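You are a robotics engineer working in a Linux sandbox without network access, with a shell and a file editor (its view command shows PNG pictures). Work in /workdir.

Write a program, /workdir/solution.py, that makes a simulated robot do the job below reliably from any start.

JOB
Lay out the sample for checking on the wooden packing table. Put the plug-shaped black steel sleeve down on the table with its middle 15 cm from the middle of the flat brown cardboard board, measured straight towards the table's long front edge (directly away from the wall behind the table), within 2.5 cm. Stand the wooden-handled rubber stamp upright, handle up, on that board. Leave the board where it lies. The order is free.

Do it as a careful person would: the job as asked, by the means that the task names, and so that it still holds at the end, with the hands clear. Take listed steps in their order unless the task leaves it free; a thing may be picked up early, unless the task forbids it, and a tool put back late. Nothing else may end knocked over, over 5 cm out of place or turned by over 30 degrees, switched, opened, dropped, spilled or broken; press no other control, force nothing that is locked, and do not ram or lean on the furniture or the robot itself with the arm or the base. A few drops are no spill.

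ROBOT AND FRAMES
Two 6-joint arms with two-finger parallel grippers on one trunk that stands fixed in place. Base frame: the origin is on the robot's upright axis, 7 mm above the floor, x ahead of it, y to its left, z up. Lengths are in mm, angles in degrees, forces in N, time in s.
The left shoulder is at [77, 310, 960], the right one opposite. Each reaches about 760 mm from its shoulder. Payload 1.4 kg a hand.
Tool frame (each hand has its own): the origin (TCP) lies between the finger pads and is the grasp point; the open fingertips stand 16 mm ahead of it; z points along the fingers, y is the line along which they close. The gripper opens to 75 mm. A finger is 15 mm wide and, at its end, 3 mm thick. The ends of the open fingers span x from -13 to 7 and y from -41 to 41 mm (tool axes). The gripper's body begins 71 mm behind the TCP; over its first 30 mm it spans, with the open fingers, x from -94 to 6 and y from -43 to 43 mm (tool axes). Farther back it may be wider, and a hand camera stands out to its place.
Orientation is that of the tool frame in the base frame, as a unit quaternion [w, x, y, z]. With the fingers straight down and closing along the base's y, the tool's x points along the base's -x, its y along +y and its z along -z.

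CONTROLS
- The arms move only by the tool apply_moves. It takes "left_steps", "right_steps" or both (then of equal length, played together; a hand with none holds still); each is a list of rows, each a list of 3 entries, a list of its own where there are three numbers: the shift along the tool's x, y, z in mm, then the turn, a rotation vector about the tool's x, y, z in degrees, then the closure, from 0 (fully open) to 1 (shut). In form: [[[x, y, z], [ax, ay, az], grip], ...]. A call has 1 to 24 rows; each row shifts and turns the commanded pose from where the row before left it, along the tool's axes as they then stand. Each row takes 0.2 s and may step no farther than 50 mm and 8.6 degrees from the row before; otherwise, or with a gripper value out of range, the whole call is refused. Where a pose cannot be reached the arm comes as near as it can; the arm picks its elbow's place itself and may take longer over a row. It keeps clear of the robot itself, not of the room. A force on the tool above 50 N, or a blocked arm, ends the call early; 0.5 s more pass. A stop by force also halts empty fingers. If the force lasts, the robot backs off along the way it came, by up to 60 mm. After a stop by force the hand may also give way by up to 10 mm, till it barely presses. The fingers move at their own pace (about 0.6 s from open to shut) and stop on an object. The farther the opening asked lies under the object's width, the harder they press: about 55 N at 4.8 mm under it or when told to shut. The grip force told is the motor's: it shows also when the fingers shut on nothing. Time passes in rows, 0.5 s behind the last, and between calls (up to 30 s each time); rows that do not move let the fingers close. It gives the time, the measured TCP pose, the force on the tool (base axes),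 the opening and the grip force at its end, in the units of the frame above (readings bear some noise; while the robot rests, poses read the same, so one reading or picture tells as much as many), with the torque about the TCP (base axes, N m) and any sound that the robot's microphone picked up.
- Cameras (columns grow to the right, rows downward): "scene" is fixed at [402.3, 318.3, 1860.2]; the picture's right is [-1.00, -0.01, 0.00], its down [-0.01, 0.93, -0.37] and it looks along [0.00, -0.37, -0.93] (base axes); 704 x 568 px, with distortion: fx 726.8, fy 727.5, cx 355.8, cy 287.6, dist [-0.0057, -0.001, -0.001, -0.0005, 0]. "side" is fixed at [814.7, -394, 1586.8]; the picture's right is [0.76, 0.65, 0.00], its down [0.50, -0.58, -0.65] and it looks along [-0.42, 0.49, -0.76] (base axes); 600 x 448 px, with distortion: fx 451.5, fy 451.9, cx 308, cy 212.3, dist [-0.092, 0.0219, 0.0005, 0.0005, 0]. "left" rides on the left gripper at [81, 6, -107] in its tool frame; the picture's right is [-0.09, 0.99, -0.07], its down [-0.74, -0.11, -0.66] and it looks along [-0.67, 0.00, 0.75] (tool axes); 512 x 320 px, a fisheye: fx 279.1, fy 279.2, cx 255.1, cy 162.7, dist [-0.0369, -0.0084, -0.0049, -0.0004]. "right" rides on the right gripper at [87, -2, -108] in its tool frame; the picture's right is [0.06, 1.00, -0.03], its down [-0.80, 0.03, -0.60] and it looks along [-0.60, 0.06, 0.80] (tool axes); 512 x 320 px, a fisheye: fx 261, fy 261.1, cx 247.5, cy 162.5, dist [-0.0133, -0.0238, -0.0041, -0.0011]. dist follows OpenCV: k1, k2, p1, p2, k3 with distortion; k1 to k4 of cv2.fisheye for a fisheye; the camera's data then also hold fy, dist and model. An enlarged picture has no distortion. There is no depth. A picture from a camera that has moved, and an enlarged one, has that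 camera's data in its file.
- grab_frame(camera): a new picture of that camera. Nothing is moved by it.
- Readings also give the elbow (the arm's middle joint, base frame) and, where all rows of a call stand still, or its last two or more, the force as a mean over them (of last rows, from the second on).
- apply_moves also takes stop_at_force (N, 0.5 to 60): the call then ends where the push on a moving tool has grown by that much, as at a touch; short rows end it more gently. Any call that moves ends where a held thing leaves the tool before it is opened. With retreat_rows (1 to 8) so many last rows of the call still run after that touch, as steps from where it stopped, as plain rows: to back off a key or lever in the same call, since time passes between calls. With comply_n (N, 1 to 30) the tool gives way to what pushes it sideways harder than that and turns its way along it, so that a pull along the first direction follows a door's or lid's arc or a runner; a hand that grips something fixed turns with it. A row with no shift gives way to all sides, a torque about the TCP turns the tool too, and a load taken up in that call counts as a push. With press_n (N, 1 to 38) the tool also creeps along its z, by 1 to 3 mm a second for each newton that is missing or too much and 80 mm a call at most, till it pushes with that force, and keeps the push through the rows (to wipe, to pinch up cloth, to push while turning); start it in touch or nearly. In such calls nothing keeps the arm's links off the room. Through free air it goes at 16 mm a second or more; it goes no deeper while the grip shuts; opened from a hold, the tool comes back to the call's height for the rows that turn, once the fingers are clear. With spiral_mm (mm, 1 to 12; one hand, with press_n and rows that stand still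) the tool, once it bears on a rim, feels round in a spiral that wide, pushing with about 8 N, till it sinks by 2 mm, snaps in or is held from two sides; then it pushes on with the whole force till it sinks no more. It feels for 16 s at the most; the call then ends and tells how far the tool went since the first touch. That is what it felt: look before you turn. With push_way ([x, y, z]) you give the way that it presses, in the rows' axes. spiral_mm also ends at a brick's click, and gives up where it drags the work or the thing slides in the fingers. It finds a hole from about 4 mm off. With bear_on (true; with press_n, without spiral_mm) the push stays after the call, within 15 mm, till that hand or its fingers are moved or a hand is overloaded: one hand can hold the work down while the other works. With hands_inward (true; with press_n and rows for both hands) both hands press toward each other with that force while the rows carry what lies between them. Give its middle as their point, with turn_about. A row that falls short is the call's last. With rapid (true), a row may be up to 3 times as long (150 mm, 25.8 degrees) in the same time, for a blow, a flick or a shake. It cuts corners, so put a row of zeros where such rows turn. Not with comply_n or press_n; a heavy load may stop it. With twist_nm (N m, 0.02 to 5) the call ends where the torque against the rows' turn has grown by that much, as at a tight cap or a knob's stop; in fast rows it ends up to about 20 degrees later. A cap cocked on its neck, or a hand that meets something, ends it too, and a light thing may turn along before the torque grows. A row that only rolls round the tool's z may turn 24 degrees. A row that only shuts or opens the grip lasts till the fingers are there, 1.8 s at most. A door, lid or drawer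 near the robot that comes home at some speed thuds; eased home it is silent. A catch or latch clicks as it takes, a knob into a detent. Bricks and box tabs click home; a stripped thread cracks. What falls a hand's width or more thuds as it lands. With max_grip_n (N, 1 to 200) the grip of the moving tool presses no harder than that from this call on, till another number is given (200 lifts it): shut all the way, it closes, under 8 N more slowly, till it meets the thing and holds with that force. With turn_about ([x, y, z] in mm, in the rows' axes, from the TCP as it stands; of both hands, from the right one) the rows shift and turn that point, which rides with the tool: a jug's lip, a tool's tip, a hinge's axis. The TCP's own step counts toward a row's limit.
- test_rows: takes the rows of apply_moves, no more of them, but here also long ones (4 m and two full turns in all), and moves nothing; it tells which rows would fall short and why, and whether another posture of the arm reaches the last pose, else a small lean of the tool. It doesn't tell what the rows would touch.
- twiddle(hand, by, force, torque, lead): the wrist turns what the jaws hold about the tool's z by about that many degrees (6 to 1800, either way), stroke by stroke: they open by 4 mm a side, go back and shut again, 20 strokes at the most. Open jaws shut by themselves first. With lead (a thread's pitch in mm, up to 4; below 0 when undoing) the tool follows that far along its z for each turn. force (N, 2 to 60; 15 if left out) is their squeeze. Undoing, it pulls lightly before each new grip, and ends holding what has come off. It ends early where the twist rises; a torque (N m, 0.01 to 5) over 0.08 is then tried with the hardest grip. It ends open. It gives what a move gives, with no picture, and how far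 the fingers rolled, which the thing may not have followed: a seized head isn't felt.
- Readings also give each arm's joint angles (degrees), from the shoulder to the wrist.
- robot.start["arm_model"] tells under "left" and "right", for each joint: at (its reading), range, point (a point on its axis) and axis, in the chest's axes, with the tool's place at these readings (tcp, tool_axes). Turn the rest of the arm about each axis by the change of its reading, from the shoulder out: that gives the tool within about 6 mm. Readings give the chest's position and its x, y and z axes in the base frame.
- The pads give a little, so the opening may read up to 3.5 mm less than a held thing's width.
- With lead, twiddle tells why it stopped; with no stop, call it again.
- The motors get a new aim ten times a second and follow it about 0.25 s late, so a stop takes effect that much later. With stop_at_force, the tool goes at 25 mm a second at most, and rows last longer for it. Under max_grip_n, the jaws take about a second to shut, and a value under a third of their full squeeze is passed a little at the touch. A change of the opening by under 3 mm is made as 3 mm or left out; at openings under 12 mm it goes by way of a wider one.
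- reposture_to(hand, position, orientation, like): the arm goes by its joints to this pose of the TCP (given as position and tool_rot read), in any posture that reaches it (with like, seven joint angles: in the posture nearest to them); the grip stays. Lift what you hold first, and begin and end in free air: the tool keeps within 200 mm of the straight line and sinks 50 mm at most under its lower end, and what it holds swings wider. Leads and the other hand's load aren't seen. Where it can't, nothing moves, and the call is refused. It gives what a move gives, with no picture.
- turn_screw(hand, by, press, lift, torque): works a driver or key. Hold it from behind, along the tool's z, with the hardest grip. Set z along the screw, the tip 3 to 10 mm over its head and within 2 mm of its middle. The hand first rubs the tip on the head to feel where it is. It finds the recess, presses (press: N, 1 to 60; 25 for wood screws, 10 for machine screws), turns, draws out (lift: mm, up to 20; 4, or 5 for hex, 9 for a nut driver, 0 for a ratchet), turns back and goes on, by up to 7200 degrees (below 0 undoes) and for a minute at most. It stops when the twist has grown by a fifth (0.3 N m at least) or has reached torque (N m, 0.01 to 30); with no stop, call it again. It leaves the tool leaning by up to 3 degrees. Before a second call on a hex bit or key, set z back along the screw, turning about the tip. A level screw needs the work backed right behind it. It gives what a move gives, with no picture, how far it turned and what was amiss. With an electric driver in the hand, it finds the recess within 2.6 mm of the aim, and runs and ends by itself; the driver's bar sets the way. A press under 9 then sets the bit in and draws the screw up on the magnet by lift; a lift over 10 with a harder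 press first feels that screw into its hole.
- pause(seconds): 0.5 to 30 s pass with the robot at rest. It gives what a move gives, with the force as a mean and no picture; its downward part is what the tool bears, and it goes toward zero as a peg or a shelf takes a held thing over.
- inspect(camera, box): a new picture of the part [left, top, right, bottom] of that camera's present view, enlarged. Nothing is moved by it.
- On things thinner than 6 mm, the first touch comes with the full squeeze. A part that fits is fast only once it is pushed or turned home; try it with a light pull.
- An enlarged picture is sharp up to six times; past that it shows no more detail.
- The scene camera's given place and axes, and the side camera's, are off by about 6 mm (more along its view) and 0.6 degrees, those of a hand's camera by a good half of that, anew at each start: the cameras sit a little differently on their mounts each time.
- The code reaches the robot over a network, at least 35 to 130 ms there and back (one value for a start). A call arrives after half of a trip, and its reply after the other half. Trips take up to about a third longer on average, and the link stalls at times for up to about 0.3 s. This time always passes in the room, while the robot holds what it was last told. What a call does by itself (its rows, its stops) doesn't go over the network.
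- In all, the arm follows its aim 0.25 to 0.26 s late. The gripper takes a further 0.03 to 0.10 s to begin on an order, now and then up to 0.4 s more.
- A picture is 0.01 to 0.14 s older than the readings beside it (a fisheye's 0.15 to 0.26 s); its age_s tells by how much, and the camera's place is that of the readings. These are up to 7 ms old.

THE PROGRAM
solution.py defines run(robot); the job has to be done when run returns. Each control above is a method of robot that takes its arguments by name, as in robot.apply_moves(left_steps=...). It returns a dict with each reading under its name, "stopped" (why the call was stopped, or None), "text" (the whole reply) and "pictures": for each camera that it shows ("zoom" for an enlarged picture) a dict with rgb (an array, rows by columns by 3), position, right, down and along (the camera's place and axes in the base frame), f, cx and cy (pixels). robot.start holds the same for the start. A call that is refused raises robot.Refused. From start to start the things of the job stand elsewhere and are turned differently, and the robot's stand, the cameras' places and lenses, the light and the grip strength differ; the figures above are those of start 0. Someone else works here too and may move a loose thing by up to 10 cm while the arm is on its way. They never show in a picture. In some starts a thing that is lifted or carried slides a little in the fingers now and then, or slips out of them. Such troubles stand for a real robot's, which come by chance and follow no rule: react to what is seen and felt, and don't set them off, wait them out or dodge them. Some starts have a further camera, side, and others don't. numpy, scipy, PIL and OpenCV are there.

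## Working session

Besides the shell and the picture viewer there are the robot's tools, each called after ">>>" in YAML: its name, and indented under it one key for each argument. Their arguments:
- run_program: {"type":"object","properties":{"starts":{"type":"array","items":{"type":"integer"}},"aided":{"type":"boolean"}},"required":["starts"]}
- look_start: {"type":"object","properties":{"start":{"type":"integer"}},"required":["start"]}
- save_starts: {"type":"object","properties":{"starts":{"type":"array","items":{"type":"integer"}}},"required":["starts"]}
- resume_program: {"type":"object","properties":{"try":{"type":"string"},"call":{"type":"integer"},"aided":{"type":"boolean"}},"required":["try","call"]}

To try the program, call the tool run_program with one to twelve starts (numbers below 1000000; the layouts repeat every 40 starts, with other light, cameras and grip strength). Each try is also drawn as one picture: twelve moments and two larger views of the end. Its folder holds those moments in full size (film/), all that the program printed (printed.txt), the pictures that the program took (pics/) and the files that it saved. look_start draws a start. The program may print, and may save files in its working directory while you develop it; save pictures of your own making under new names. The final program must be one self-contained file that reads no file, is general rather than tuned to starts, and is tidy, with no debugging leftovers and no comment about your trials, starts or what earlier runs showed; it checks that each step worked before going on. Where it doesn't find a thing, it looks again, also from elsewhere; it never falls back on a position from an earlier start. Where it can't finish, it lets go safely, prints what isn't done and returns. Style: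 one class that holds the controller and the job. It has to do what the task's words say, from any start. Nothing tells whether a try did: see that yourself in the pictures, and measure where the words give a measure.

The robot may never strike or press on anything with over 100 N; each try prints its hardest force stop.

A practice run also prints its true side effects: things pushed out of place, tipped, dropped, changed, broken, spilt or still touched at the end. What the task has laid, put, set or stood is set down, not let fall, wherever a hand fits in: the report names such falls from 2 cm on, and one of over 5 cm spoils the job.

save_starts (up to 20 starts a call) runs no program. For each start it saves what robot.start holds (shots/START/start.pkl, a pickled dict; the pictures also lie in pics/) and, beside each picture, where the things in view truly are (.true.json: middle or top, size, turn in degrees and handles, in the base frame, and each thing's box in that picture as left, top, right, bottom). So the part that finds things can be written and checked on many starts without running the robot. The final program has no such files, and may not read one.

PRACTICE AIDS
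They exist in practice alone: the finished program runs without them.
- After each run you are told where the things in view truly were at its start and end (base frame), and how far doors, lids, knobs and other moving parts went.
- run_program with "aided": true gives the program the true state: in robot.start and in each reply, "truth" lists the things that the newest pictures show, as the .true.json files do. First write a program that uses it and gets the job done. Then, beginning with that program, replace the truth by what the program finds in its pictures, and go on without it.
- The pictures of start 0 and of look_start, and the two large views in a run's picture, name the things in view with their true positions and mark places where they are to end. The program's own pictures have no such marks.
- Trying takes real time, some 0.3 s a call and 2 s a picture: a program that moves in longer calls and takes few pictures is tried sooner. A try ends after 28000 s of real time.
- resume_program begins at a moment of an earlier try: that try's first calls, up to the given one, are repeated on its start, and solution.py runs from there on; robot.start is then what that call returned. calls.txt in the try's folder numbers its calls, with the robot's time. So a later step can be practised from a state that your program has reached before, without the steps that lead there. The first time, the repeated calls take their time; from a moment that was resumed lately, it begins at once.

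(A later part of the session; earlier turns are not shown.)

```bash
cd /workdir/dev && wc -l p*.py && cat p1_head.py p3_arm.py
```

```text
   74 p1_head.py
  450 p2_vision.py
  145 p3_arm.py
  635 p4_job.py
   72 p5_debug.py
 1376 total
"""Stand the rubber stamp on the cardboard board and lay the steel sleeve 15 cm in front of it.

Things are found by fitting their outlines to the pictures. A fixed camera gives the layout, the
hand's camera guides each grasp, and a thing is let go only when the table is felt to bear it.
Lengths are in mm; angles are in radians unless a name or a comment says degrees.
"""
from functools import lru_cache
from types import SimpleNamespace

import cv2
import numpy as np
from scipy import ndimage
from scipy.optimize import least_squares
from scipy.spatial import KDTree
from scipy.spatial.transform import Rotation

UP = np.array([0.0, 0.0, 1.0])


# ---------------------------------------------------------------- geometry

def unit(v):
    v = np.asarray(v, float)
    return v / (np.linalg.norm(v, axis=-1, keepdims=True) + 1e-12)


def norm(v):
    return np.linalg.norm(v, axis=-1)


def turn(vector):
    """The rotation matrix of a rotation vector."""
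    return cv2.Rodrigues(np.asarray(vector, float))[0]


def turn_vector(matrix):
    return Rotation.from_matrix(matrix).as_rotvec()


def heading(v):
    return np.arctan2(v[1], v[0])


def wrap(angle):
    return (angle + np.pi) % (2 * np.pi) - np.pi


def changed(record, **fields):
    return SimpleNamespace(**{**vars(record), **fields})


def ring(radius, z, count=20):
    a = np.linspace(0, 2 * np.pi, count, endpoint=False)
    return np.c_[radius * np.cos(a), radius * np.sin(a), np.full(count, float(z))]


def lathe(*profile):
    """Points on a body of revolution about z, from (radius, height) pairs."""
    return np.vstack([ring(radius, z) for radius, z in profile])


def block(length, width, bottom, top, bevel=0.0):
    """The corners of a box with bevelled edges."""
    half = np.array([length, width, top - bottom]) / 2
    signs = np.array([[x, y, z] for x in (-1, 1) for y in (-1, 1) for z in (-1, 1)])
    corners = [signs * (half - bevel * (1 - axis)) for axis in np.eye(3)]
    return np.vstack(corners) + UP * (top + bottom) / 2


def laid_down(points, middle, height, slope=0.0):
    """Tips an upright body over, so that its axis runs along x and rises by slope."""
    return (points - UP * middle) @ turn([0, np.pi / 2 - slope, 0]).T + UP * height


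# ---------------------------------------------------------------- the arms

FULL_GAP = 75.0


def attitude(azimuth, pitch):
    """The tool's axes with the fingers leaning by pitch towards azimuth and closing level."""
    return turn(UP * azimuth) @ turn([0, -pitch, 0]) @ np.diag([-1.0, 1.0, -1.0])


def read_pose(reply, name):
    w, x, y, z = reply[name + "_tool_rot"]
    return np.array(reply[name + "_position"], float), Rotation.from_quat([x, y, z, w]).as_matrix()


def make_arm(start, name):
    """An arm's joints in the base frame, what it was last told and what is learnt about it."""
    model = start["arm_model"][name]
    chest, origin = np.array(start["chest axes"]), np.array(start["chest position"])
    joints = [i for i, axis in enumerate(model["axis"]) if np.any(axis)]
    return SimpleNamespace(
        name=name, joints=joints, zero=np.radians(model["at"])[joints],
        limits=np.radians(model["range"])[joints].T,
        points=(model["point"] @ chest + origin)[joints], axes=unit(model["axis"] @ chest)[joints],
        tcp=model["tcp"] @ chest + origin,
        tool=Rotation.from_matrix((model["tool_axes"] @ chest).T).as_matrix(),
        aim=read_pose(start, name), gap=FULL_GAP, parked=False, engaged=False, adrift=False,
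        holding=None, source=None, lens_shift=None, offset=np.zeros(3))


def forward(arm, angles):
    """The tool's pose at these joint angles, and each joint's place and axis."""
    rot, shift, points, axes = np.eye(3), np.zeros(3), [], []
    for point, axis, angle in zip(arm.points, arm.axes, angles - arm.zero):
        points.append(rot @ point + shift)
        axes.append(rot @ axis)
        rot = rot @ turn(axis * angle)
        shift = points[-1] - rot @ point
    return (rot @ arm.tcp + shift, rot @ arm.tool), np.array(points), np.array(axes)


def bearing(arm, point):
    return heading(point - arm.points[0])


def inverse(arm, pose):
    """Joint angles that reach the pose a little inside their limits, or None."""
    low, high = arm.limits + np.radians([[2, 2, 22, 2, 8, 3], [-2, -2, -2, -1, -8, -3]])
    if norm(pose[0] - arm.points[1]) > 780:
        return None
    angles = np.r_[bearing(arm, pose[0]) * arm.axes[0, 2], np.radians([10, 100, 40, 90, 0])]
    for _ in range(25):
        (pos, rot), points, axes = forward(arm, angles)
        error = np.r_[pose[0] - pos, 200 * cv2.Rodrigues(pose[1] @ rot.T)[0].ravel()]
        if norm(error) < 0.3:
            return angles
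        jacobian = np.vstack([np.cross(axes, pos - points).T, 200 * axes.T])
        step = np.linalg.solve(jacobian.T @ jacobian + 30 * np.eye(6), jacobian.T @ error)
        angles = np.clip(angles + step * min(1, 0.5 / np.abs(step).max()), low, high)
    return None


def slack(arm, angles):
    """How much farther the arm could stretch."""
    shoulder, elbow, wrist = forward(arm, angles)[1][1:4]
    return norm(elbow - shoulder) + norm(wrist - elbow) - norm(wrist - shoulder)


def outward(arm, point):
    return unit((point - arm.points[0]) * [1, 1, 0])


def within_reach(arm, pose):
    """The pose, drawn in towards the arm as far as it has to be."""
    for distance in range(0, 31, 3):
        nearer = shifted(pose, -distance * outward(arm, pose[0]))
        if inverse(arm, nearer) is not None:
            return nearer
    raise RuntimeError(f"the {arm.name} arm can't reach")


def shifted(pose, shift):
    return pose[0] + shift, pose[1]


def backed(pose, distance):
    """The pose drawn back along the fingers."""
    return shifted(pose, -distance * pose[1][:, 2])


def straight(start, end, step):
    """Poses at most step apart on the straight way from start to end."""
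    twist = turn_vector(end[1] @ start[1].T)
    count = int(max(norm(end[0] - start[0]) / step, np.degrees(norm(twist)) / min(7, step / 3))) + 1
    return [(start[0] + share * (end[0] - start[0]), turn(share * twist) @ start[1])
            for share in np.arange(1, count + 1) / count]


def hand_parts(gap):
    """The fingers, the gripper's body, the wrist and the camera, as convex parts in tool axes."""
    finger = np.array([[7, 0, 16], [-6, 0, 16], [7, 4, 16], [16, 0, -62], [-55, 0, -45],
                       [-8, 36, -38], [-18, 44, -55], [-50, 44, -55]]) + [0, gap / 2, 0]
    return [finger, finger * [1, -1, 1], block(108, 96, -101, -58) + [-40, 0, 0],
            lathe((34, -200), (34, -101)) + [-44, 0, 0], block(30, 30, -132, -102) + [92, 0, 0]]


@lru_cache
def hand_points(gap):
    """Points spread over the hand, for judging its distance from things."""
    corners = [np.unique(part, axis=0)[::1 + len(part) // 30] for part in hand_parts(gap)]
    between = [(part[:, None] + part[None]).reshape(-1, 3) / 2 for part in corners[:3]]
    return np.unique(np.vstack(corners + between), axis=0)


def lowest_tip(pose):
    return pose[0][2] + 16 * pose[1][2, 2] - 6.5 * abs(pose[1][2, 0])


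def distance_from(thing, points):
    """The least distance of the points from the boxes round the thing's parts."""
    local = (points - thing.pos) @ thing.rot / thing.scale
    gaps = [np.maximum(part.min(axis=0) - local, local - part.max(axis=0))
            for part in SHAPES[thing.shape].parts]
    return min(np.min(norm(np.maximum(gap, 0)) + np.minimum(gap.max(axis=1), 0)) for gap in gaps)


def find_lens_shift(view, pose, gap):
    """How far a hand camera truly sits from its given place, judged by the open fingertips."""
    tips = pose[0] + [[5.2, side * (gap / 2 + 2), 16] for side in (-1, 1)] @ pose[1].T
    red = np.exp(view.tone @ [1, 2 / 3, 1 / 3])
    found = []
    for u, v in np.round(project(view, tips)).astype(int):
        patch = red[v - 28:v + 32, u - 30:u + 30]
        dark, bright = np.percentile(patch, [3, 65])
        labels, count = ndimage.label(patch < (dark + bright) / 2)
        if bright < 1.6 * dark or not count:
            return None
        rows, columns = np.nonzero(labels == 1 + np.argmax(np.bincount(labels.ravel())[1:]))
        if rows.min() == 0 or rows.max() < 59 or np.ptp(columns[rows <= rows.min() + 8]) > 16:
            return None
        found.append([u - 30 + columns[rows <= rows.min() + 1].mean(), v - 28.5 + rows.min()])
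    fit = least_squares(lambda d: (project(view, tips - pose[1] @ d) - found).ravel(), np.zeros(3))
    return fit.x if norm(fit.x) < 14 and np.abs(fit.fun).max() < 2 else None
```

```bash
cd /workdir/dev && sed -n 1,420p p4_job.py
```

```text
# ---------------------------------------------------------------- the job

SLEEVE_DISTANCE = 150.0
CARRY_HEIGHT = 27.0  # low, so that a thing that slips has not far to fall
STAND_OFF = 55.0
CREEP = 3.0  # how far the soft wrist lets a thing slide ahead as it is set down
OBSTACLE_HEIGHT = 130.0
ATTEMPTS = 12
CLEAR_MATCH = 0.64
LEAST_MATCH = {"board": 0.48, "stamp": 0.55, "sleeve": 0.62}
MOST_LENIENCE = 0.16


class SampleLayout:
    """The controller and the job. A step that fails raises RuntimeError and is tried afresh."""

    def __init__(self, robot):
        self.robot = robot
        self.reading = robot.start
        self.troubles = (RuntimeError, robot.Refused)
        self.arms = [make_arm(robot.start, name) for name in ("left", "right")]
        self.cameras = [name for name in ("scene", "side") if name in robot.start["pictures"]]
        self.things = {}
        self.shifts = {}
        self.edge = None
        self.obstacles = None
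        self.camera = None
        self.lenience = 0.0
        self.table_z = TABLE_HEIGHT
        self.scale = 1.0

    def run(self):
        """The stamp goes first, as the sleeve would lie in its way, unless it keeps failing."""
        undone, tried = ["stamp", "sleeve"], []
        for attempt in range(ATTEMPTS + 1):
            try:
                self.clear_hands()
                self.survey()
                undone = self.undone()
                if not undone or attempt == ATTEMPTS:
                    break
                tried.append(min(undone, key=lambda kind: tried.count(kind) // 4))
                self.transfer(tried[-1])
                self.lenience = 0.0
            except self.troubles as trouble:
                print(f"Trouble: {trouble}")
                if self.lenience > MOST_LENIENCE:
                    break
        self.clear_hands()
        print("Not in place: " + ", ".join(undone) if undone else "Done.")

    # ------------------------------------------------------------ moving

    def pose(self, arm):
        return read_pose(self.reading, arm.name)

    def angles(self, arm):
        return np.radians(self.reading[arm.name + "_joint angles"])[arm.joints]

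    def opening(self, arm):
        return self.reading[arm.name + "_finger_gap"]

    def follow(self, arm, poses, gap=None, **options):
        """Takes the tool through the poses, one a row, while the opening goes to gap."""
        gaps = np.linspace(arm.gap, arm.gap if gap is None else gap, len(poses) + 1)[1:]
        for first in range(0, len(poses), 24):
            rows = []
            for pose, arm.gap in list(zip(poses, gaps))[first:first + 24]:
                pos, rot = arm.aim
                rows.append([((pose[0] - pos) @ rot).tolist(),
                             np.degrees(turn_vector(rot.T @ pose[1])).tolist(),
                             float(np.clip(1 - arm.gap / FULL_GAP, 0, 1))])
                arm.aim = pose
            self.reading = self.robot.apply_moves(**{arm.name + "_steps": rows}, **options)
            if self.reading["stopped"] or "out of reach" in self.reading["text"]:
                arm.aim, arm.adrift = self.pose(arm), True
                raise RuntimeError(self.reading["stopped"] or f"the {arm.name} arm fell short")

    def move(self, arm, pose, step=20, **options):
        self.follow(arm, straight(arm.aim, within_reach(arm, pose), step), **options)

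    def swing(self, arm, pose, gap=None):
        """A long move through free air, by the joints."""
        pose = within_reach(arm, pose)
        start, end = self.angles(arm), inverse(arm, pose)
        count = int(np.degrees(norm(end - start)) / 4.5) + 1
        shares = np.arange(1, count) / count
        self.follow(arm, [forward(arm, start + s * (end - start))[0] for s in shares] + [pose] * 2, gap)

    def glide(self, arm, *poses, gap=None, step=8):
        """Follows the poses, aiming beyond them by as much as the soft joints now trail."""
        lead = np.clip(arm.aim[0] - self.pose(arm)[0], -12, [12, 12, 18])
        way = [arm.aim]
        for pose in poses:
            way += straight(way[-1], within_reach(arm, shifted(pose, lead)), step)
        self.follow(arm, way[1:] + way[-1:] * 2, gap)

    def trim(self, arm, shift):
        """A small shift, mostly by the wrist, as the big joints stick when they change direction."""
        angles = inverse(arm, within_reach(arm, arm.aim))
        (pos, _), points, axes = forward(arm, angles)
        shares = np.array([1.0, 0.5, 0.5, 3.0, 1.5, 0.0])
        levers = np.cross(axes, pos - points).T * shares
        step = shares * (levers.T @ np.linalg.solve(levers @ levers.T + 60 ** 2 * np.eye(3), shift))
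        way = straight(arm.aim, within_reach(arm, forward(arm, angles + step)[0]), 8)
        self.follow(arm, way + way[-1:] * 2)

    def rise(self, arm, height):
        """Lifts the tool until it is read to have risen by the height."""
        top = self.pose(arm)[0][2] + height
        self.move(arm, shifted(arm.aim, UP * (top - arm.aim[0][2])), 8)
        for _ in range(3):
            missing = top - self.pose(arm)[0][2]
            if missing > 3:
                self.move(arm, shifted(arm.aim, UP * missing), 8)

    def touch_down(self, arm, level=-np.inf):
        """Lowers the tool until it stops following, then takes the load off what it rests on.

        The joints also stick in free air, so above the expected level it has to stop for longer.
        """
        start = self.pose(arm)[0]
        heights, back = [start[2]], np.zeros(2)
        while len(heights) < 40:
            self.move(arm, shifted(arm.aim, np.r_[back, -4]))
            pos = self.pose(arm)[0]
            stalls = np.sum(np.subtract(heights, pos[2]) < 2.5)
            heights.append(pos[2])
            back = np.clip((start - pos)[:2] / 2, -2, 2)
            lag, sunk = pos[2] - arm.aim[0][2], start[2] - pos[2] > 9
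            if (stalls >= 3 and lag > (13 if sunk else 22)
                    or stalls >= 2 and sunk and arm.aim[0][2] < min(level, pos[2]) + 3):
                self.move(arm, shifted(arm.aim, UP * max(lag - 3, 0)), 8)
                return
        raise RuntimeError("the hand doesn't meet the table")

    def reachable(self, arm, pose_at, pitches):
        """The first pose that the arm reaches among those for the pitches (degrees)."""
        poses = (pose_at(np.radians(pitch)) for pitch in pitches)
        return next((pose for pose in poses if inverse(arm, pose) is not None), None)

    def park(self, arm):
        """Lifts the hand and draws it back, clear of the table and of the cameras' view."""
        if arm.parked:
            return
        pos, rot = arm.aim
        side = np.cross(outward(arm, pos), UP)
        height = self.table_z + (130 if self.things else 180)
        way, tilt = [], 0
        for z in np.arange(pos[2] + 15, height, 15):
            for tilt in range(tilt, tilt + 8, 2):
                pose = np.r_[pos[:2], z], turn(side * np.radians(tilt)) @ rot
                if inverse(arm, pose) is not None:
                    break
            else:
                pos = pos + 12 * np.cross(side, UP)
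                pose = np.r_[pos[:2], z], pose[1]
            way.append(pose)
        self.follow(arm, way)
        rest = np.r_[arm.points[0, :2] + [175, 0], 1085], attitude(0, np.radians(30))
        self.swing(arm, rest, FULL_GAP)
        if arm.adrift:
            self.reading = self.robot.reposture_to(
                hand=arm.name, position=rest[0].tolist(), like=self.reading[arm.name + "_joint angles"],
                orientation=np.roll(Rotation.from_matrix(rest[1]).as_quat(), 1).tolist())
        arm.parked, arm.adrift = True, False

    def clear_hands(self):
        """Leaves both hands empty and at rest, whatever they were doing."""
        for arm in self.arms:
            for step in [self.put_back, self.let_go] * arm.engaged + [self.park] * 2:
                try:
                    step(arm)
                except self.troubles as trouble:
                    print(f"Trouble: {trouble}")

    # ------------------------------------------------------------ looking

    def look(self, camera, box=None):
        """A new picture, with the robot's own arms marked as hiding what lies behind them."""
        carrier = next((arm for arm in self.arms if arm.name == camera), None)
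        if box is None:
            view = make_view(self.robot.grab_frame(camera=camera)["pictures"][camera])
        else:
            view = make_view(self.robot.inspect(camera=camera, box=box)["pictures"]["zoom"])
        if carrier and carrier.lens_shift is None and carrier.gap == FULL_GAP and box is None:
            carrier.lens_shift = find_lens_shift(view, self.pose(carrier), self.opening(carrier))
        if carrier and carrier.lens_shift is not None:
            view.pos += self.pose(carrier)[1] @ carrier.lens_shift
        parts = []
        for arm in [carrier] if carrier else self.arms:
            pos, rot = self.pose(arm)
            hand = [pos + part @ rot.T for part in hand_parts(self.opening(arm))]
            joints = forward(arm, self.angles(arm))[1]
            link = lathe((30, -42), (52, 0), (30, 42))
            links = [np.vstack([a + link, b + link]) for a, b in zip(joints, joints[1:])]
            parts += hand[:3] if carrier else hand + links
        view.hidden = covered_by(view, parts)
        view.camera = camera
        return view

    def overview(self, camera):
        """A new picture, with the table in it."""
        view = self.look(camera)
        view.wood, edge = find_table(view, self.table_z)
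        view.edge = edge if edge and camera in self.cameras else self.edge
        return view

    def examine(self, view, guess, doubt):
        """Measures a thing in an enlarged picture of where it seems to be; None if it isn't there.

        A match counts for more where the thing was last seen or left.
        """
        half = (170 if guess.kind == "board" else 130) * pixels_per_mm(view, guess.pos)
        half = min(half, min(view.size) / 2)
        middle = np.clip(project(view, guess.pos)[0], half, view.size - half)
        box = [int(value) for value in np.r_[middle - half, middle + half]]
        thing = measure(self.look(view.camera, box), guess, view.edge, doubt)
        if thing and self.things and norm(thing.pos - self.things[thing.kind].pos) < 35:
            thing.match += 0.08
        least = LEAST_MATCH[guess.kind] if view.camera in self.cameras else CLEAR_MATCH
        return thing if thing and thing.match > least - self.lenience else None

    def search(self, view, kinds):
        """Those of the things that this view shows. The first one found gives the others' scale."""
        found = []
        for kind in kinds if view.edge and view.wood.any() else []:
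            fits, scale = [], np.mean([thing.scale for thing in found] or self.scale)
            for guess in candidates(view, kind, scale)[:4]:
                thing = self.examine(view, guess, 0.02 if found else 0.08)
                if thing:
                    fits.append(thing)
                    if thing.match > LEAST_MATCH[kind] + 0.14:
                        break
            found += sorted(fits, key=lambda thing: thing.match)[-1:]
        return found

    def overviews(self):
        """Pictures of the table: the fixed cameras' first, then more with a hand held out over it."""
        yield from map(self.overview, self.cameras)
        ahead = heading(-self.edge.out) if self.edge else 0
        for arm in self.arms:
            for azimuth in ahead + np.radians([-30, 20]) * np.sign(arm.points[0, 1]):
                spot = np.r_[arm.points[0, :2], self.table_z + 240] + turn(UP * azimuth) @ [380, 0, 0]
                pose = self.reachable(arm, lambda pitch: (spot, attitude(azimuth, pitch)), range(0, 60, 5))
                if pose and spot[1] * np.sign(arm.points[0, 1]) > -60 and norm(spot[:2]) > 360:
                    arm.parked = False
                    self.swing(arm, pose)
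                    yield from map(self.overview, [*self.cameras, arm.name])
            self.park(arm)

    def survey(self):
        """Finds the table's front edge, the board, the stamp and the sleeve.

        What only a further picture shows is placed by what that has in common with the first.
        """
        things = {}
        for view in self.overviews():
            found = self.search(view, KINDS)
            if not things:
                first, self.edge = view, view.edge
            shifts = [things[thing.kind].pos - thing.pos for thing in found if thing.kind in things]
            shift = np.mean([shift for shift in shifts if norm(shift) < 90] or [np.zeros(3)], axis=0)
            for thing in found:
                things.setdefault(thing.kind, changed(thing, pos=thing.pos + shift))
            if len(things) == len(KINDS):
                break
        else:
            raise self.lost(" or the ".join(set(KINDS) - set(things)))
        if not self.things:
            self.size_up(things.values(), first.pos)
        self.things = {kind: changed(thing, scale=self.scale) for kind, thing in things.items()}
        self.camera, self.obstacles = first.camera, find_obstacles(first)

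    def size_up(self, things, eye):
        """Reckons the things' scale and the table's height from how large the things look."""
        scale = np.median([thing.scale for thing in things])
        factor = eye[2] / (TABLE_HEIGHT * scale + eye[2] - self.table_z)
        for thing in things:
            thing.pos = eye + factor * (thing.pos - eye)
        self.edge.point = eye + factor * (self.edge.point - eye)
        self.scale, self.table_z = factor * scale, self.edge.point[2]

    def lost(self, name):
        """The error for a thing that isn't seen. The next look accepts a slightly poorer match."""
        self.lenience += 0.03
        return RuntimeError(f"can't see the {name}")

    def sight(self, arm, expected, reach, loose=True):
        """Where the hand's camera sees the thing, in the frame of that arm's readings, or None.

        A thing between the fingers isn't loose; it is partly hidden, so only a clear match counts.
        """
        view = self.look(arm.name)
        if loose and arm.holding:
            view.hidden |= covered_by(view, placed_parts(self.in_hand(arm)))
        thing = track(view, expected, self.edge, reach, loose)
        if thing.match < (0.56 - self.lenience if loose else CLEAR_MATCH):
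            return None
        if loose and norm((thing.pos - expected.pos)[:2]) > reach + 10:
            raise RuntimeError(f"the {thing.kind} seems to have been moved")
        return thing

    def locate(self, arm, expected, reach=25):
        """Like sight, for a thing that has to be seen before the hand goes on."""
        thing = self.sight(arm, expected, reach)
        if thing is None:
            raise self.lost(expected.kind)
        return thing

    def check_unmoved(self, kind, shift, limit):
        """Asks for a new survey if a thing is seen far off. The same shift again is the camera's error."""
        earlier, self.shifts[kind] = self.shifts.get(kind, np.zeros(3)), shift
        if norm(shift[:2]) > limit and norm((shift - earlier)[:2]) > 15:
            raise RuntimeError(f"the {kind} seems to have been moved")

    # ------------------------------------------------------------ planning

    def goal(self, kind):
        board = self.things["board"]
        if kind == "stamp":
            return placed(board, UP * BOARD_SIZE[2])
        return board.pos + SLEEVE_DISTANCE * self.edge.out

    def undone(self):
        stamp, sleeve, board = (self.things[kind] for kind in ("stamp", "sleeve", "board"))
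        off_middle = np.abs((stamp.pos - board.pos) @ board.rot)[:2]
        done = {"stamp": stamp.shape == "stamp" and np.all(off_middle < [45, 22]),
                "sleeve": norm((sleeve.pos - self.goal("sleeve"))[:2]) < 15}
        return [kind for kind in done if not done[kind]]

    def grasp_pose(self, thing, plan):
        """The tool's pose round the stamp's knob, or round a lying thing, tips on the table."""
        if thing.shape == "stamp":
            return grip_point(thing) + 2 * plan.take[:, 0], plan.take
        lie = wrap(2 * (heading(thing.rot[:, 0]) - plan.lie)) / 2
        rot = turn(UP * lie) @ plan.take
        pose = grip_point(thing) + rot[:, 0] + turn(UP * lie) @ plan.short, rot
        return backed(pose, (lowest_tip(pose) - thing.pos[2]) / rot[2, 2])

    def lookout(self, plan, thing):
        """A pose well above the thing from which the hand's camera sees it, or None."""
        def pose_at(pitch):
            rot = attitude(heading(plan.take[:, 1]) - np.pi / 2, pitch)
            return grip_point(thing) + plan.arm.offset / 2 - rot @ [-42, 0, 125], rot

        return self.reachable(plan.arm, pose_at, [*range(24, 60, 4), *range(20, -32, -4)])

    def room(self, kind, points, poses):
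        """How near points fixed to the tool come, at these poses, to obstacles and the other thing."""
        points = np.vstack([pos + points @ rot.T for pos, rot in poses])
        low = points[points[:, 2] < self.table_z + OBSTACLE_HEIGHT, :2]
        other = self.things["sleeve" if kind == "stamp" else "stamp"]
        return np.min(self.obstacles.query(low, distance_upper_bound=200)[0] - 10,
                      initial=distance_from(other, points))

    def stop_cost(self, plan, kind, pose, heights):
        """What speaks against taking or leaving a thing at this pose; infinite if it can't be done."""
        hand = hand_points(plan.gap)
        headroom = pose[0][2] + np.min(hand[hand[:, 2] < -30] @ pose[1][2]) - self.table_z
        if headroom < 0:
            return np.inf
        read, slacks = shifted(pose, plan.arm.offset), []
        for needed in [shifted(read, UP * z) for z in heights] + [backed(read, STAND_OFF)]:
            angles = inverse(plan.arm, needed)
            if angles is None:
                return np.inf
            slacks.append(slack(plan.arm, angles))
        room = self.room(kind, hand, [pose, backed(pose, STAND_OFF)])
        lacking = np.maximum(0, [35 - room, 32 - headroom, 36 - min(slacks), 14 - min(slacks)])
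        return lacking @ [1.0, 0.8, 0.6, 1.5]

    def passable(self, plan, thing, take, put):
        """Whether the arm reaches a lookout and the way between the two poses."""
        way = straight(shifted(take, UP * plan.lift), shifted(put, UP * CARRY_HEIGHT), 60)
        return self.lookout(plan, thing) and all(
            inverse(plan.arm, shifted(pose, plan.arm.offset)) is not None for pose in way[:-1])

    def takes(self, arm, thing, final):
        """The ways to take hold of the thing. A steep lean reaches far but costs accuracy.

        A fallen stamp that is to end upright is taken with a backward lean, and tipped up by flip.
        """
        here, lie = bearing(arm, thing.pos), heading(thing.rot[:, 0])
        plan = SimpleNamespace(arm=arm, gap=FULL_GAP, lift=CARRY_HEIGHT, flip=np.zeros(3), short=np.zeros(3))
        if thing.shape == "stamp":
            return [changed(plan, take=attitude(here + swerve, np.radians(pitch)),
                            cost=pitch + 8 * abs(swerve))
                    for pitch in range(30, 69, 2) for swerve in np.radians([0, -25, 25])]
        if thing.kind == "stamp" and final:
            return [changed(plan, gap=62, lift=70, lie=lie, take=attitude(lie, np.radians(pitch)), cost=0,
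                            flip=-np.radians(min(90, 68 - pitch)) * thing.rot[:, 1])
                    for pitch in (-28, -22, -16)]
        lie = here + wrap(2 * (lie - here)) / 2
        return [changed(plan, gap=54, lie=lie, take=attitude(lie + skew, np.radians(pitch)),
                        short=turn(UP * lie) @ [-short, 0, 0], cost=pitch + short ** 2 / 18 + 70 * abs(skew))
                for pitch in range(15, 52, 3) for short in (0, 18, 28)
                for skew in np.radians(range(-36, 37, 12))]

    def puts(self, plan, thing, goal, swerves):
        """The ways to leave the thing at the goal: its turn on the way, and its grip point's target.

        The stamp may go a little along the board, where that spares the arm a long reach.
        """
        along = self.things["board"].rot[:, 0]
        along = along * np.sign((plan.arm.points[0] - goal) @ along)
        straight_on = wrap(bearing(plan.arm, goal) + np.pi / 2 - heading(plan.take[:, 1]))
        options = []
        for swerve in swerves or [0, -0.44, 0.44, -straight_on]:
            change = turn(UP * (straight_on + swerve)) @ turn(plan.flip)
            rest = KNOB * thing.scale if plan.flip.any() else change @ (grip_point(thing) - thing.pos)
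            option = changed(plan, change=change, target=goal + rest,
                             cost=plan.cost + 8 * abs(swerve) + 9 * abs(straight_on + swerve))
            options.append(option)
            if thing.shape == "stamp":
                option.cost += 20 * norm(np.cross(change @ thing.rot[:, 0], along))
                options.append(changed(option, target=option.target + 22 * along, cost=option.cost + 12))
        return options

    def plan(self, thing, goal, arms, swerves=None):
```

```bash
cd /workdir/dev && sed -n 420,640p p4_job.py
```

```text
    def plan(self, thing, goal, arms, swerves=None):
        """The best way to take the thing to the goal with one of the arms, or None.

        With swerves the goal is only a stop on the way, where the hand is turned by one of them.
        """
        best = SimpleNamespace(cost=np.inf)
        for plan in sorted((plan for arm in arms for plan in self.takes(arm, thing, not swerves)),
                           key=lambda plan: plan.cost):
            if plan.cost > best.cost:
                break
            pos, rot = self.grasp_pose(thing, plan)
            plan.cost += self.stop_cost(plan, thing.kind, (pos, rot), [10])
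            for option in self.puts(plan, thing, goal, swerves):
                if option.cost < best.cost:
                    put = option.target + option.change @ (pos - grip_point(thing)), option.change @ rot
                    option.cost += self.stop_cost(option, thing.kind, put, [25, -25])
                    if option.cost < best.cost and self.passable(option, thing, (pos, rot), put):
                        best = option
        return changed(best, goal=goal, swerves=swerves) if best.cost < np.inf else None

    def relay(self, thing, goal):
        """A way to a bare spot near the table's edge from where the thing can go on, or None."""
        along = np.cross(self.edge.out, UP)
        nearest = self.edge.point - 85 * self.edge.out + along * ((thing.pos - self.edge.point) @ along)
        for spot in (nearest + d * along for d in sorted(range(-480, 481, 60), key=abs)):
            clear = min(self.room(thing.kind, np.zeros((1, 3)), [(spot, np.eye(3))]),
                        distance_from(self.things["board"], spot[None]))
            if clear < 70 or min(norm(spot - arm.points[0]) for arm in self.arms) > 560:
                continue
            for swerve in np.radians([0, -80, 80]):
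                plan = self.plan(thing, spot, self.arms, [swerve])
                if plan and self.plan(changed(thing, pos=spot, rot=plan.change @ thing.rot), goal, self.arms):
                    return plan
        return None

    def route(self, arm, end):
        """Poses that carry the held thing over the table, round or over the other loose thing."""
        start = self.pose(arm)[0], arm.aim[1]
        held = [placed(arm.holding, part) for part in SHAPES[arm.holding.shape].parts]
        points = np.vstack([hand_points(30), *held, (held[0] + held[0].mean(axis=0)) / 2])
        aside = unit(np.cross(end[0] - start[0], UP))
        direct = [start] + straight(start, end, 14)
        bow = np.sin(np.linspace(0, np.pi, len(direct))).clip(0) ** 0.6
        ways = []
        for bulge in [aside * d for d in (0, 40, -40, 80, -80, 130, -130)] + [UP * 20]:
            corners = [shifted(pose, share * bulge) for pose, share in zip(direct, bow)]
            beyond = [(pos - arm.offset - self.edge.point) @ self.edge.out for pos, _ in corners]
            if ways and (max(beyond) > max(-30, beyond[0], beyond[-1]) + 1
                         or any(inverse(arm, pose) is None for pose in corners)):
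                continue
            way = [pose for a, b in zip(corners, corners[1:]) for pose in straight(a, b, 16)]
            ways.append((min(22, self.room(arm.holding.kind, points,
                                           [shifted(pose, -arm.offset) for pose in way])), way))
        return max(ways, key=lambda option: round(option[0] / 3))[1]

    # ------------------------------------------------------------ handling

    def transfer(self, kind):
        thing, goal = self.things[kind], self.goal(kind)
        plan = self.plan(thing, goal, self.arms) or self.relay(thing, goal)
        if plan is None:
            raise RuntimeError(f"no arm can take the {kind} to its place")
        seen = self.approach(plan, thing)
        plan = self.plan(thing, plan.goal, [plan.arm], plan.swerves) or plan
        seen = self.line_up(plan, seen) if thing.shape == "stamp" else self.straddle(plan, seen)
        self.grip(plan.arm, seen)
        self.lift(plan)
        self.carry(plan)
        self.touch_down(plan.arm, self.above(plan)[0][2] - CARRY_HEIGHT)
        thing.pos = plan.goal
        self.let_go(plan.arm)

    def approach(self, plan, thing):
        """Looks at the thing from a safe height, then from just in front of it."""
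        arm = plan.arm
        expected = changed(thing, pos=thing.pos + arm.offset / 2)
        arm.parked = False
        self.swing(arm, self.lookout(plan, thing), FULL_GAP)
        seen = self.locate(arm, expected, 55)
        arm.engaged = True
        self.glide(arm, backed(self.grasp_pose(seen, plan), STAND_OFF), gap=plan.gap)
        seen = self.locate(arm, seen)
        self.check_unmoved(thing.kind, seen.pos - thing.pos, 35)
        arm.offset = seen.pos - thing.pos
        return seen

    def line_up(self, plan, seen):
        """Brings the open fingers round the standing stamp's knob."""
        arm = plan.arm
        for distance in (32, 14, 1):
            self.glide(arm, backed(self.grasp_pose(seen, plan), distance))
            seen = self.locate(arm, seen)
        for _ in range(6):
            pos, rot = self.pose(arm)
            miss = (self.grasp_pose(seen, plan)[0] - pos) @ rot
            if np.all(np.abs(miss + [0, 0, 2]) < [3, 3, 7]):
                return seen
            if miss[2] > 5:
                self.glide(arm, (pos + rot @ (0.8 * miss), arm.aim[1]))
            else:
                self.trim(arm, rot @ np.clip(miss, -10, 10))
            seen = self.locate(arm, seen)
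        raise RuntimeError("the fingers don't line up with the stamp")

    def straddle(self, plan, seen):
        """Sets the open fingertips on the table on both sides of a lying thing."""
        arm = plan.arm
        self.glide(arm, shifted(self.grasp_pose(seen, plan), 30 * UP))
        seen = self.locate(arm, seen)
        for _ in range(4):
            pos, rot = self.grasp_pose(seen, plan)
            self.glide(arm, (np.r_[pos[:2], self.pose(arm)[0][2]], rot))
            self.touch_down(arm)
            seen = self.sight(arm, seen, 15, loose=False) or seen
            miss = (self.grasp_pose(seen, plan)[0] - self.pose(arm)[0]) @ seen.rot
            if np.all(np.abs(miss[:2]) < [9 if seen.kind == "sleeve" else 4, 6]):
                return seen
            self.rise(arm, 16)
        raise RuntimeError(f"the fingers don't line up with the {seen.kind}")

    def grip(self, arm, seen):
        """Shuts the fingers, which centres the thing between them and squares the sleeve to them."""
        arm.offset = seen.pos - self.things[seen.kind].pos
        width = SHAPES[seen.shape].width * seen.scale
        self.follow(arm, [arm.aim] * 4, width + 2)
        self.follow(arm, [arm.aim] * 2, 0, max_grip_n=45)
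        if abs(self.opening(arm) - width + 1.5) > 5:
            raise RuntimeError(f"the grip on the {seen.kind} isn't good")
        pos, rot = self.pose(arm)
        arm.holding = held = changed(seen, pos=np.zeros(3), rot=rot.T @ seen.rot)
        if held.kind == "sleeve":
            held.rot = turn(np.cross(held.rot[:, 0], held.rot[:, 0] * [1, 0, 1])) @ held.rot
        held.pos = (grip_point(seen) - pos) @ rot * [1, 0, 1] - grip_point(held)
        arm.source = pos + UP * CARRY_HEIGHT, arm.aim[1]

    def in_hand(self, arm):
        pos, rot = self.pose(arm)
        return changed(arm.holding, pos=pos + rot @ arm.holding.pos, rot=rot @ arm.holding.rot)

    def check_hold(self, arm):
        """Feels that the thing is still held, sees how it now sits and gives how far it slid down."""
        if self.opening(arm) < 8:
            raise RuntimeError(f"the {arm.holding.kind} has slipped out")
        pos, rot = self.pose(arm)
        expected = self.in_hand(arm)
        seen = self.sight(arm, expected, 20, loose=False) or expected
        arm.holding = changed(seen, pos=(seen.pos - pos) @ rot, rot=rot.T @ seen.rot)
        return (grip_point(expected) - grip_point(seen))[2]

    def convey(self, arm, end):
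        """Carries the held thing low over the table, in legs, making up for sagging and sliding."""
        way, slid = self.route(arm, end), 0.0
        for first in range(0, len(way), 4):
            self.glide(arm, *[shifted(pose, UP * slid) for pose in way[first:first + 4]], step=17)
            slid += self.check_hold(arm)

    def check_board(self, arm):
        """Sees that the board still lies there; under the held stamp, by the hand's camera if it can."""
        board = self.things["board"]
        if arm.holding.kind == "stamp":
            seen = self.sight(arm, changed(board, pos=board.pos + arm.offset), 35)
            if seen:
                arm.offset = seen.pos - board.pos
                return
        for seen in self.search(self.overview(self.camera), ["board"]):
            if norm(seen.pos - board.pos) < 130:
                self.check_unmoved("board", seen.pos - board.pos, 20)

    def lift(self, plan):
        """Lifts the gripped thing, and higher only once it is seen to sit well."""
        arm = plan.arm
        plan.put = plan.change @ arm.aim[1]
        self.rise(arm, CARRY_HEIGHT)
        if self.check_hold(arm) > 11:
            raise RuntimeError(f"the {arm.holding.kind} has slid to the fingertips")
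        if plan.lift > CARRY_HEIGHT:
            self.rise(arm, plan.lift - CARRY_HEIGHT)

    def above(self, plan):
        """The tool's pose with the held thing just above its target."""
        spot = plan.target + plan.arm.offset + UP * CARRY_HEIGHT - CREEP * unit(plan.put[:, 2] * [1, 1, 0])
        return within_reach(plan.arm, (spot - plan.put @ grip_point(plan.arm.holding), plan.put))

    def carry(self, plan):
        """Takes the held thing to just above its target, looking there whether that still holds."""
        arm = plan.arm
        self.convey(arm, self.above(plan))
        for _ in range(3):
            self.check_board(arm)
            miss = (self.above(plan)[0] - self.pose(arm)[0]) * [1, 1, 0]
            if norm(miss) < 6:
                break
            self.move(arm, shifted(arm.aim, miss), 8)
            self.check_hold(arm)

    def put_back(self, arm):
        """Returns what the hand still holds to the bare spot where it was taken."""
        if arm.holding and self.opening(arm) > 8:
            try:
                self.convey(arm, arm.source)
            finally:
                self.touch_down(arm, arm.source[0][2] - CARRY_HEIGHT)

    def let_go(self, arm):
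        """Opens the fingers gently and draws them back."""
        width, arm.holding, arm.engaged = self.opening(arm), None, False
        arm.offset = np.clip(arm.offset, -30, 30)
        if arm.gap < width - 6:
            arm.gap = width - 6
            self.follow(arm, [arm.aim] * 4, width + 8)
        self.follow(arm, [arm.aim] * 3, max(arm.gap, 58))
        self.move(arm, shifted(backed(arm.aim, STAND_OFF), 15 * UP), 12)


def run(robot):
    SampleLayout(robot).run()
```

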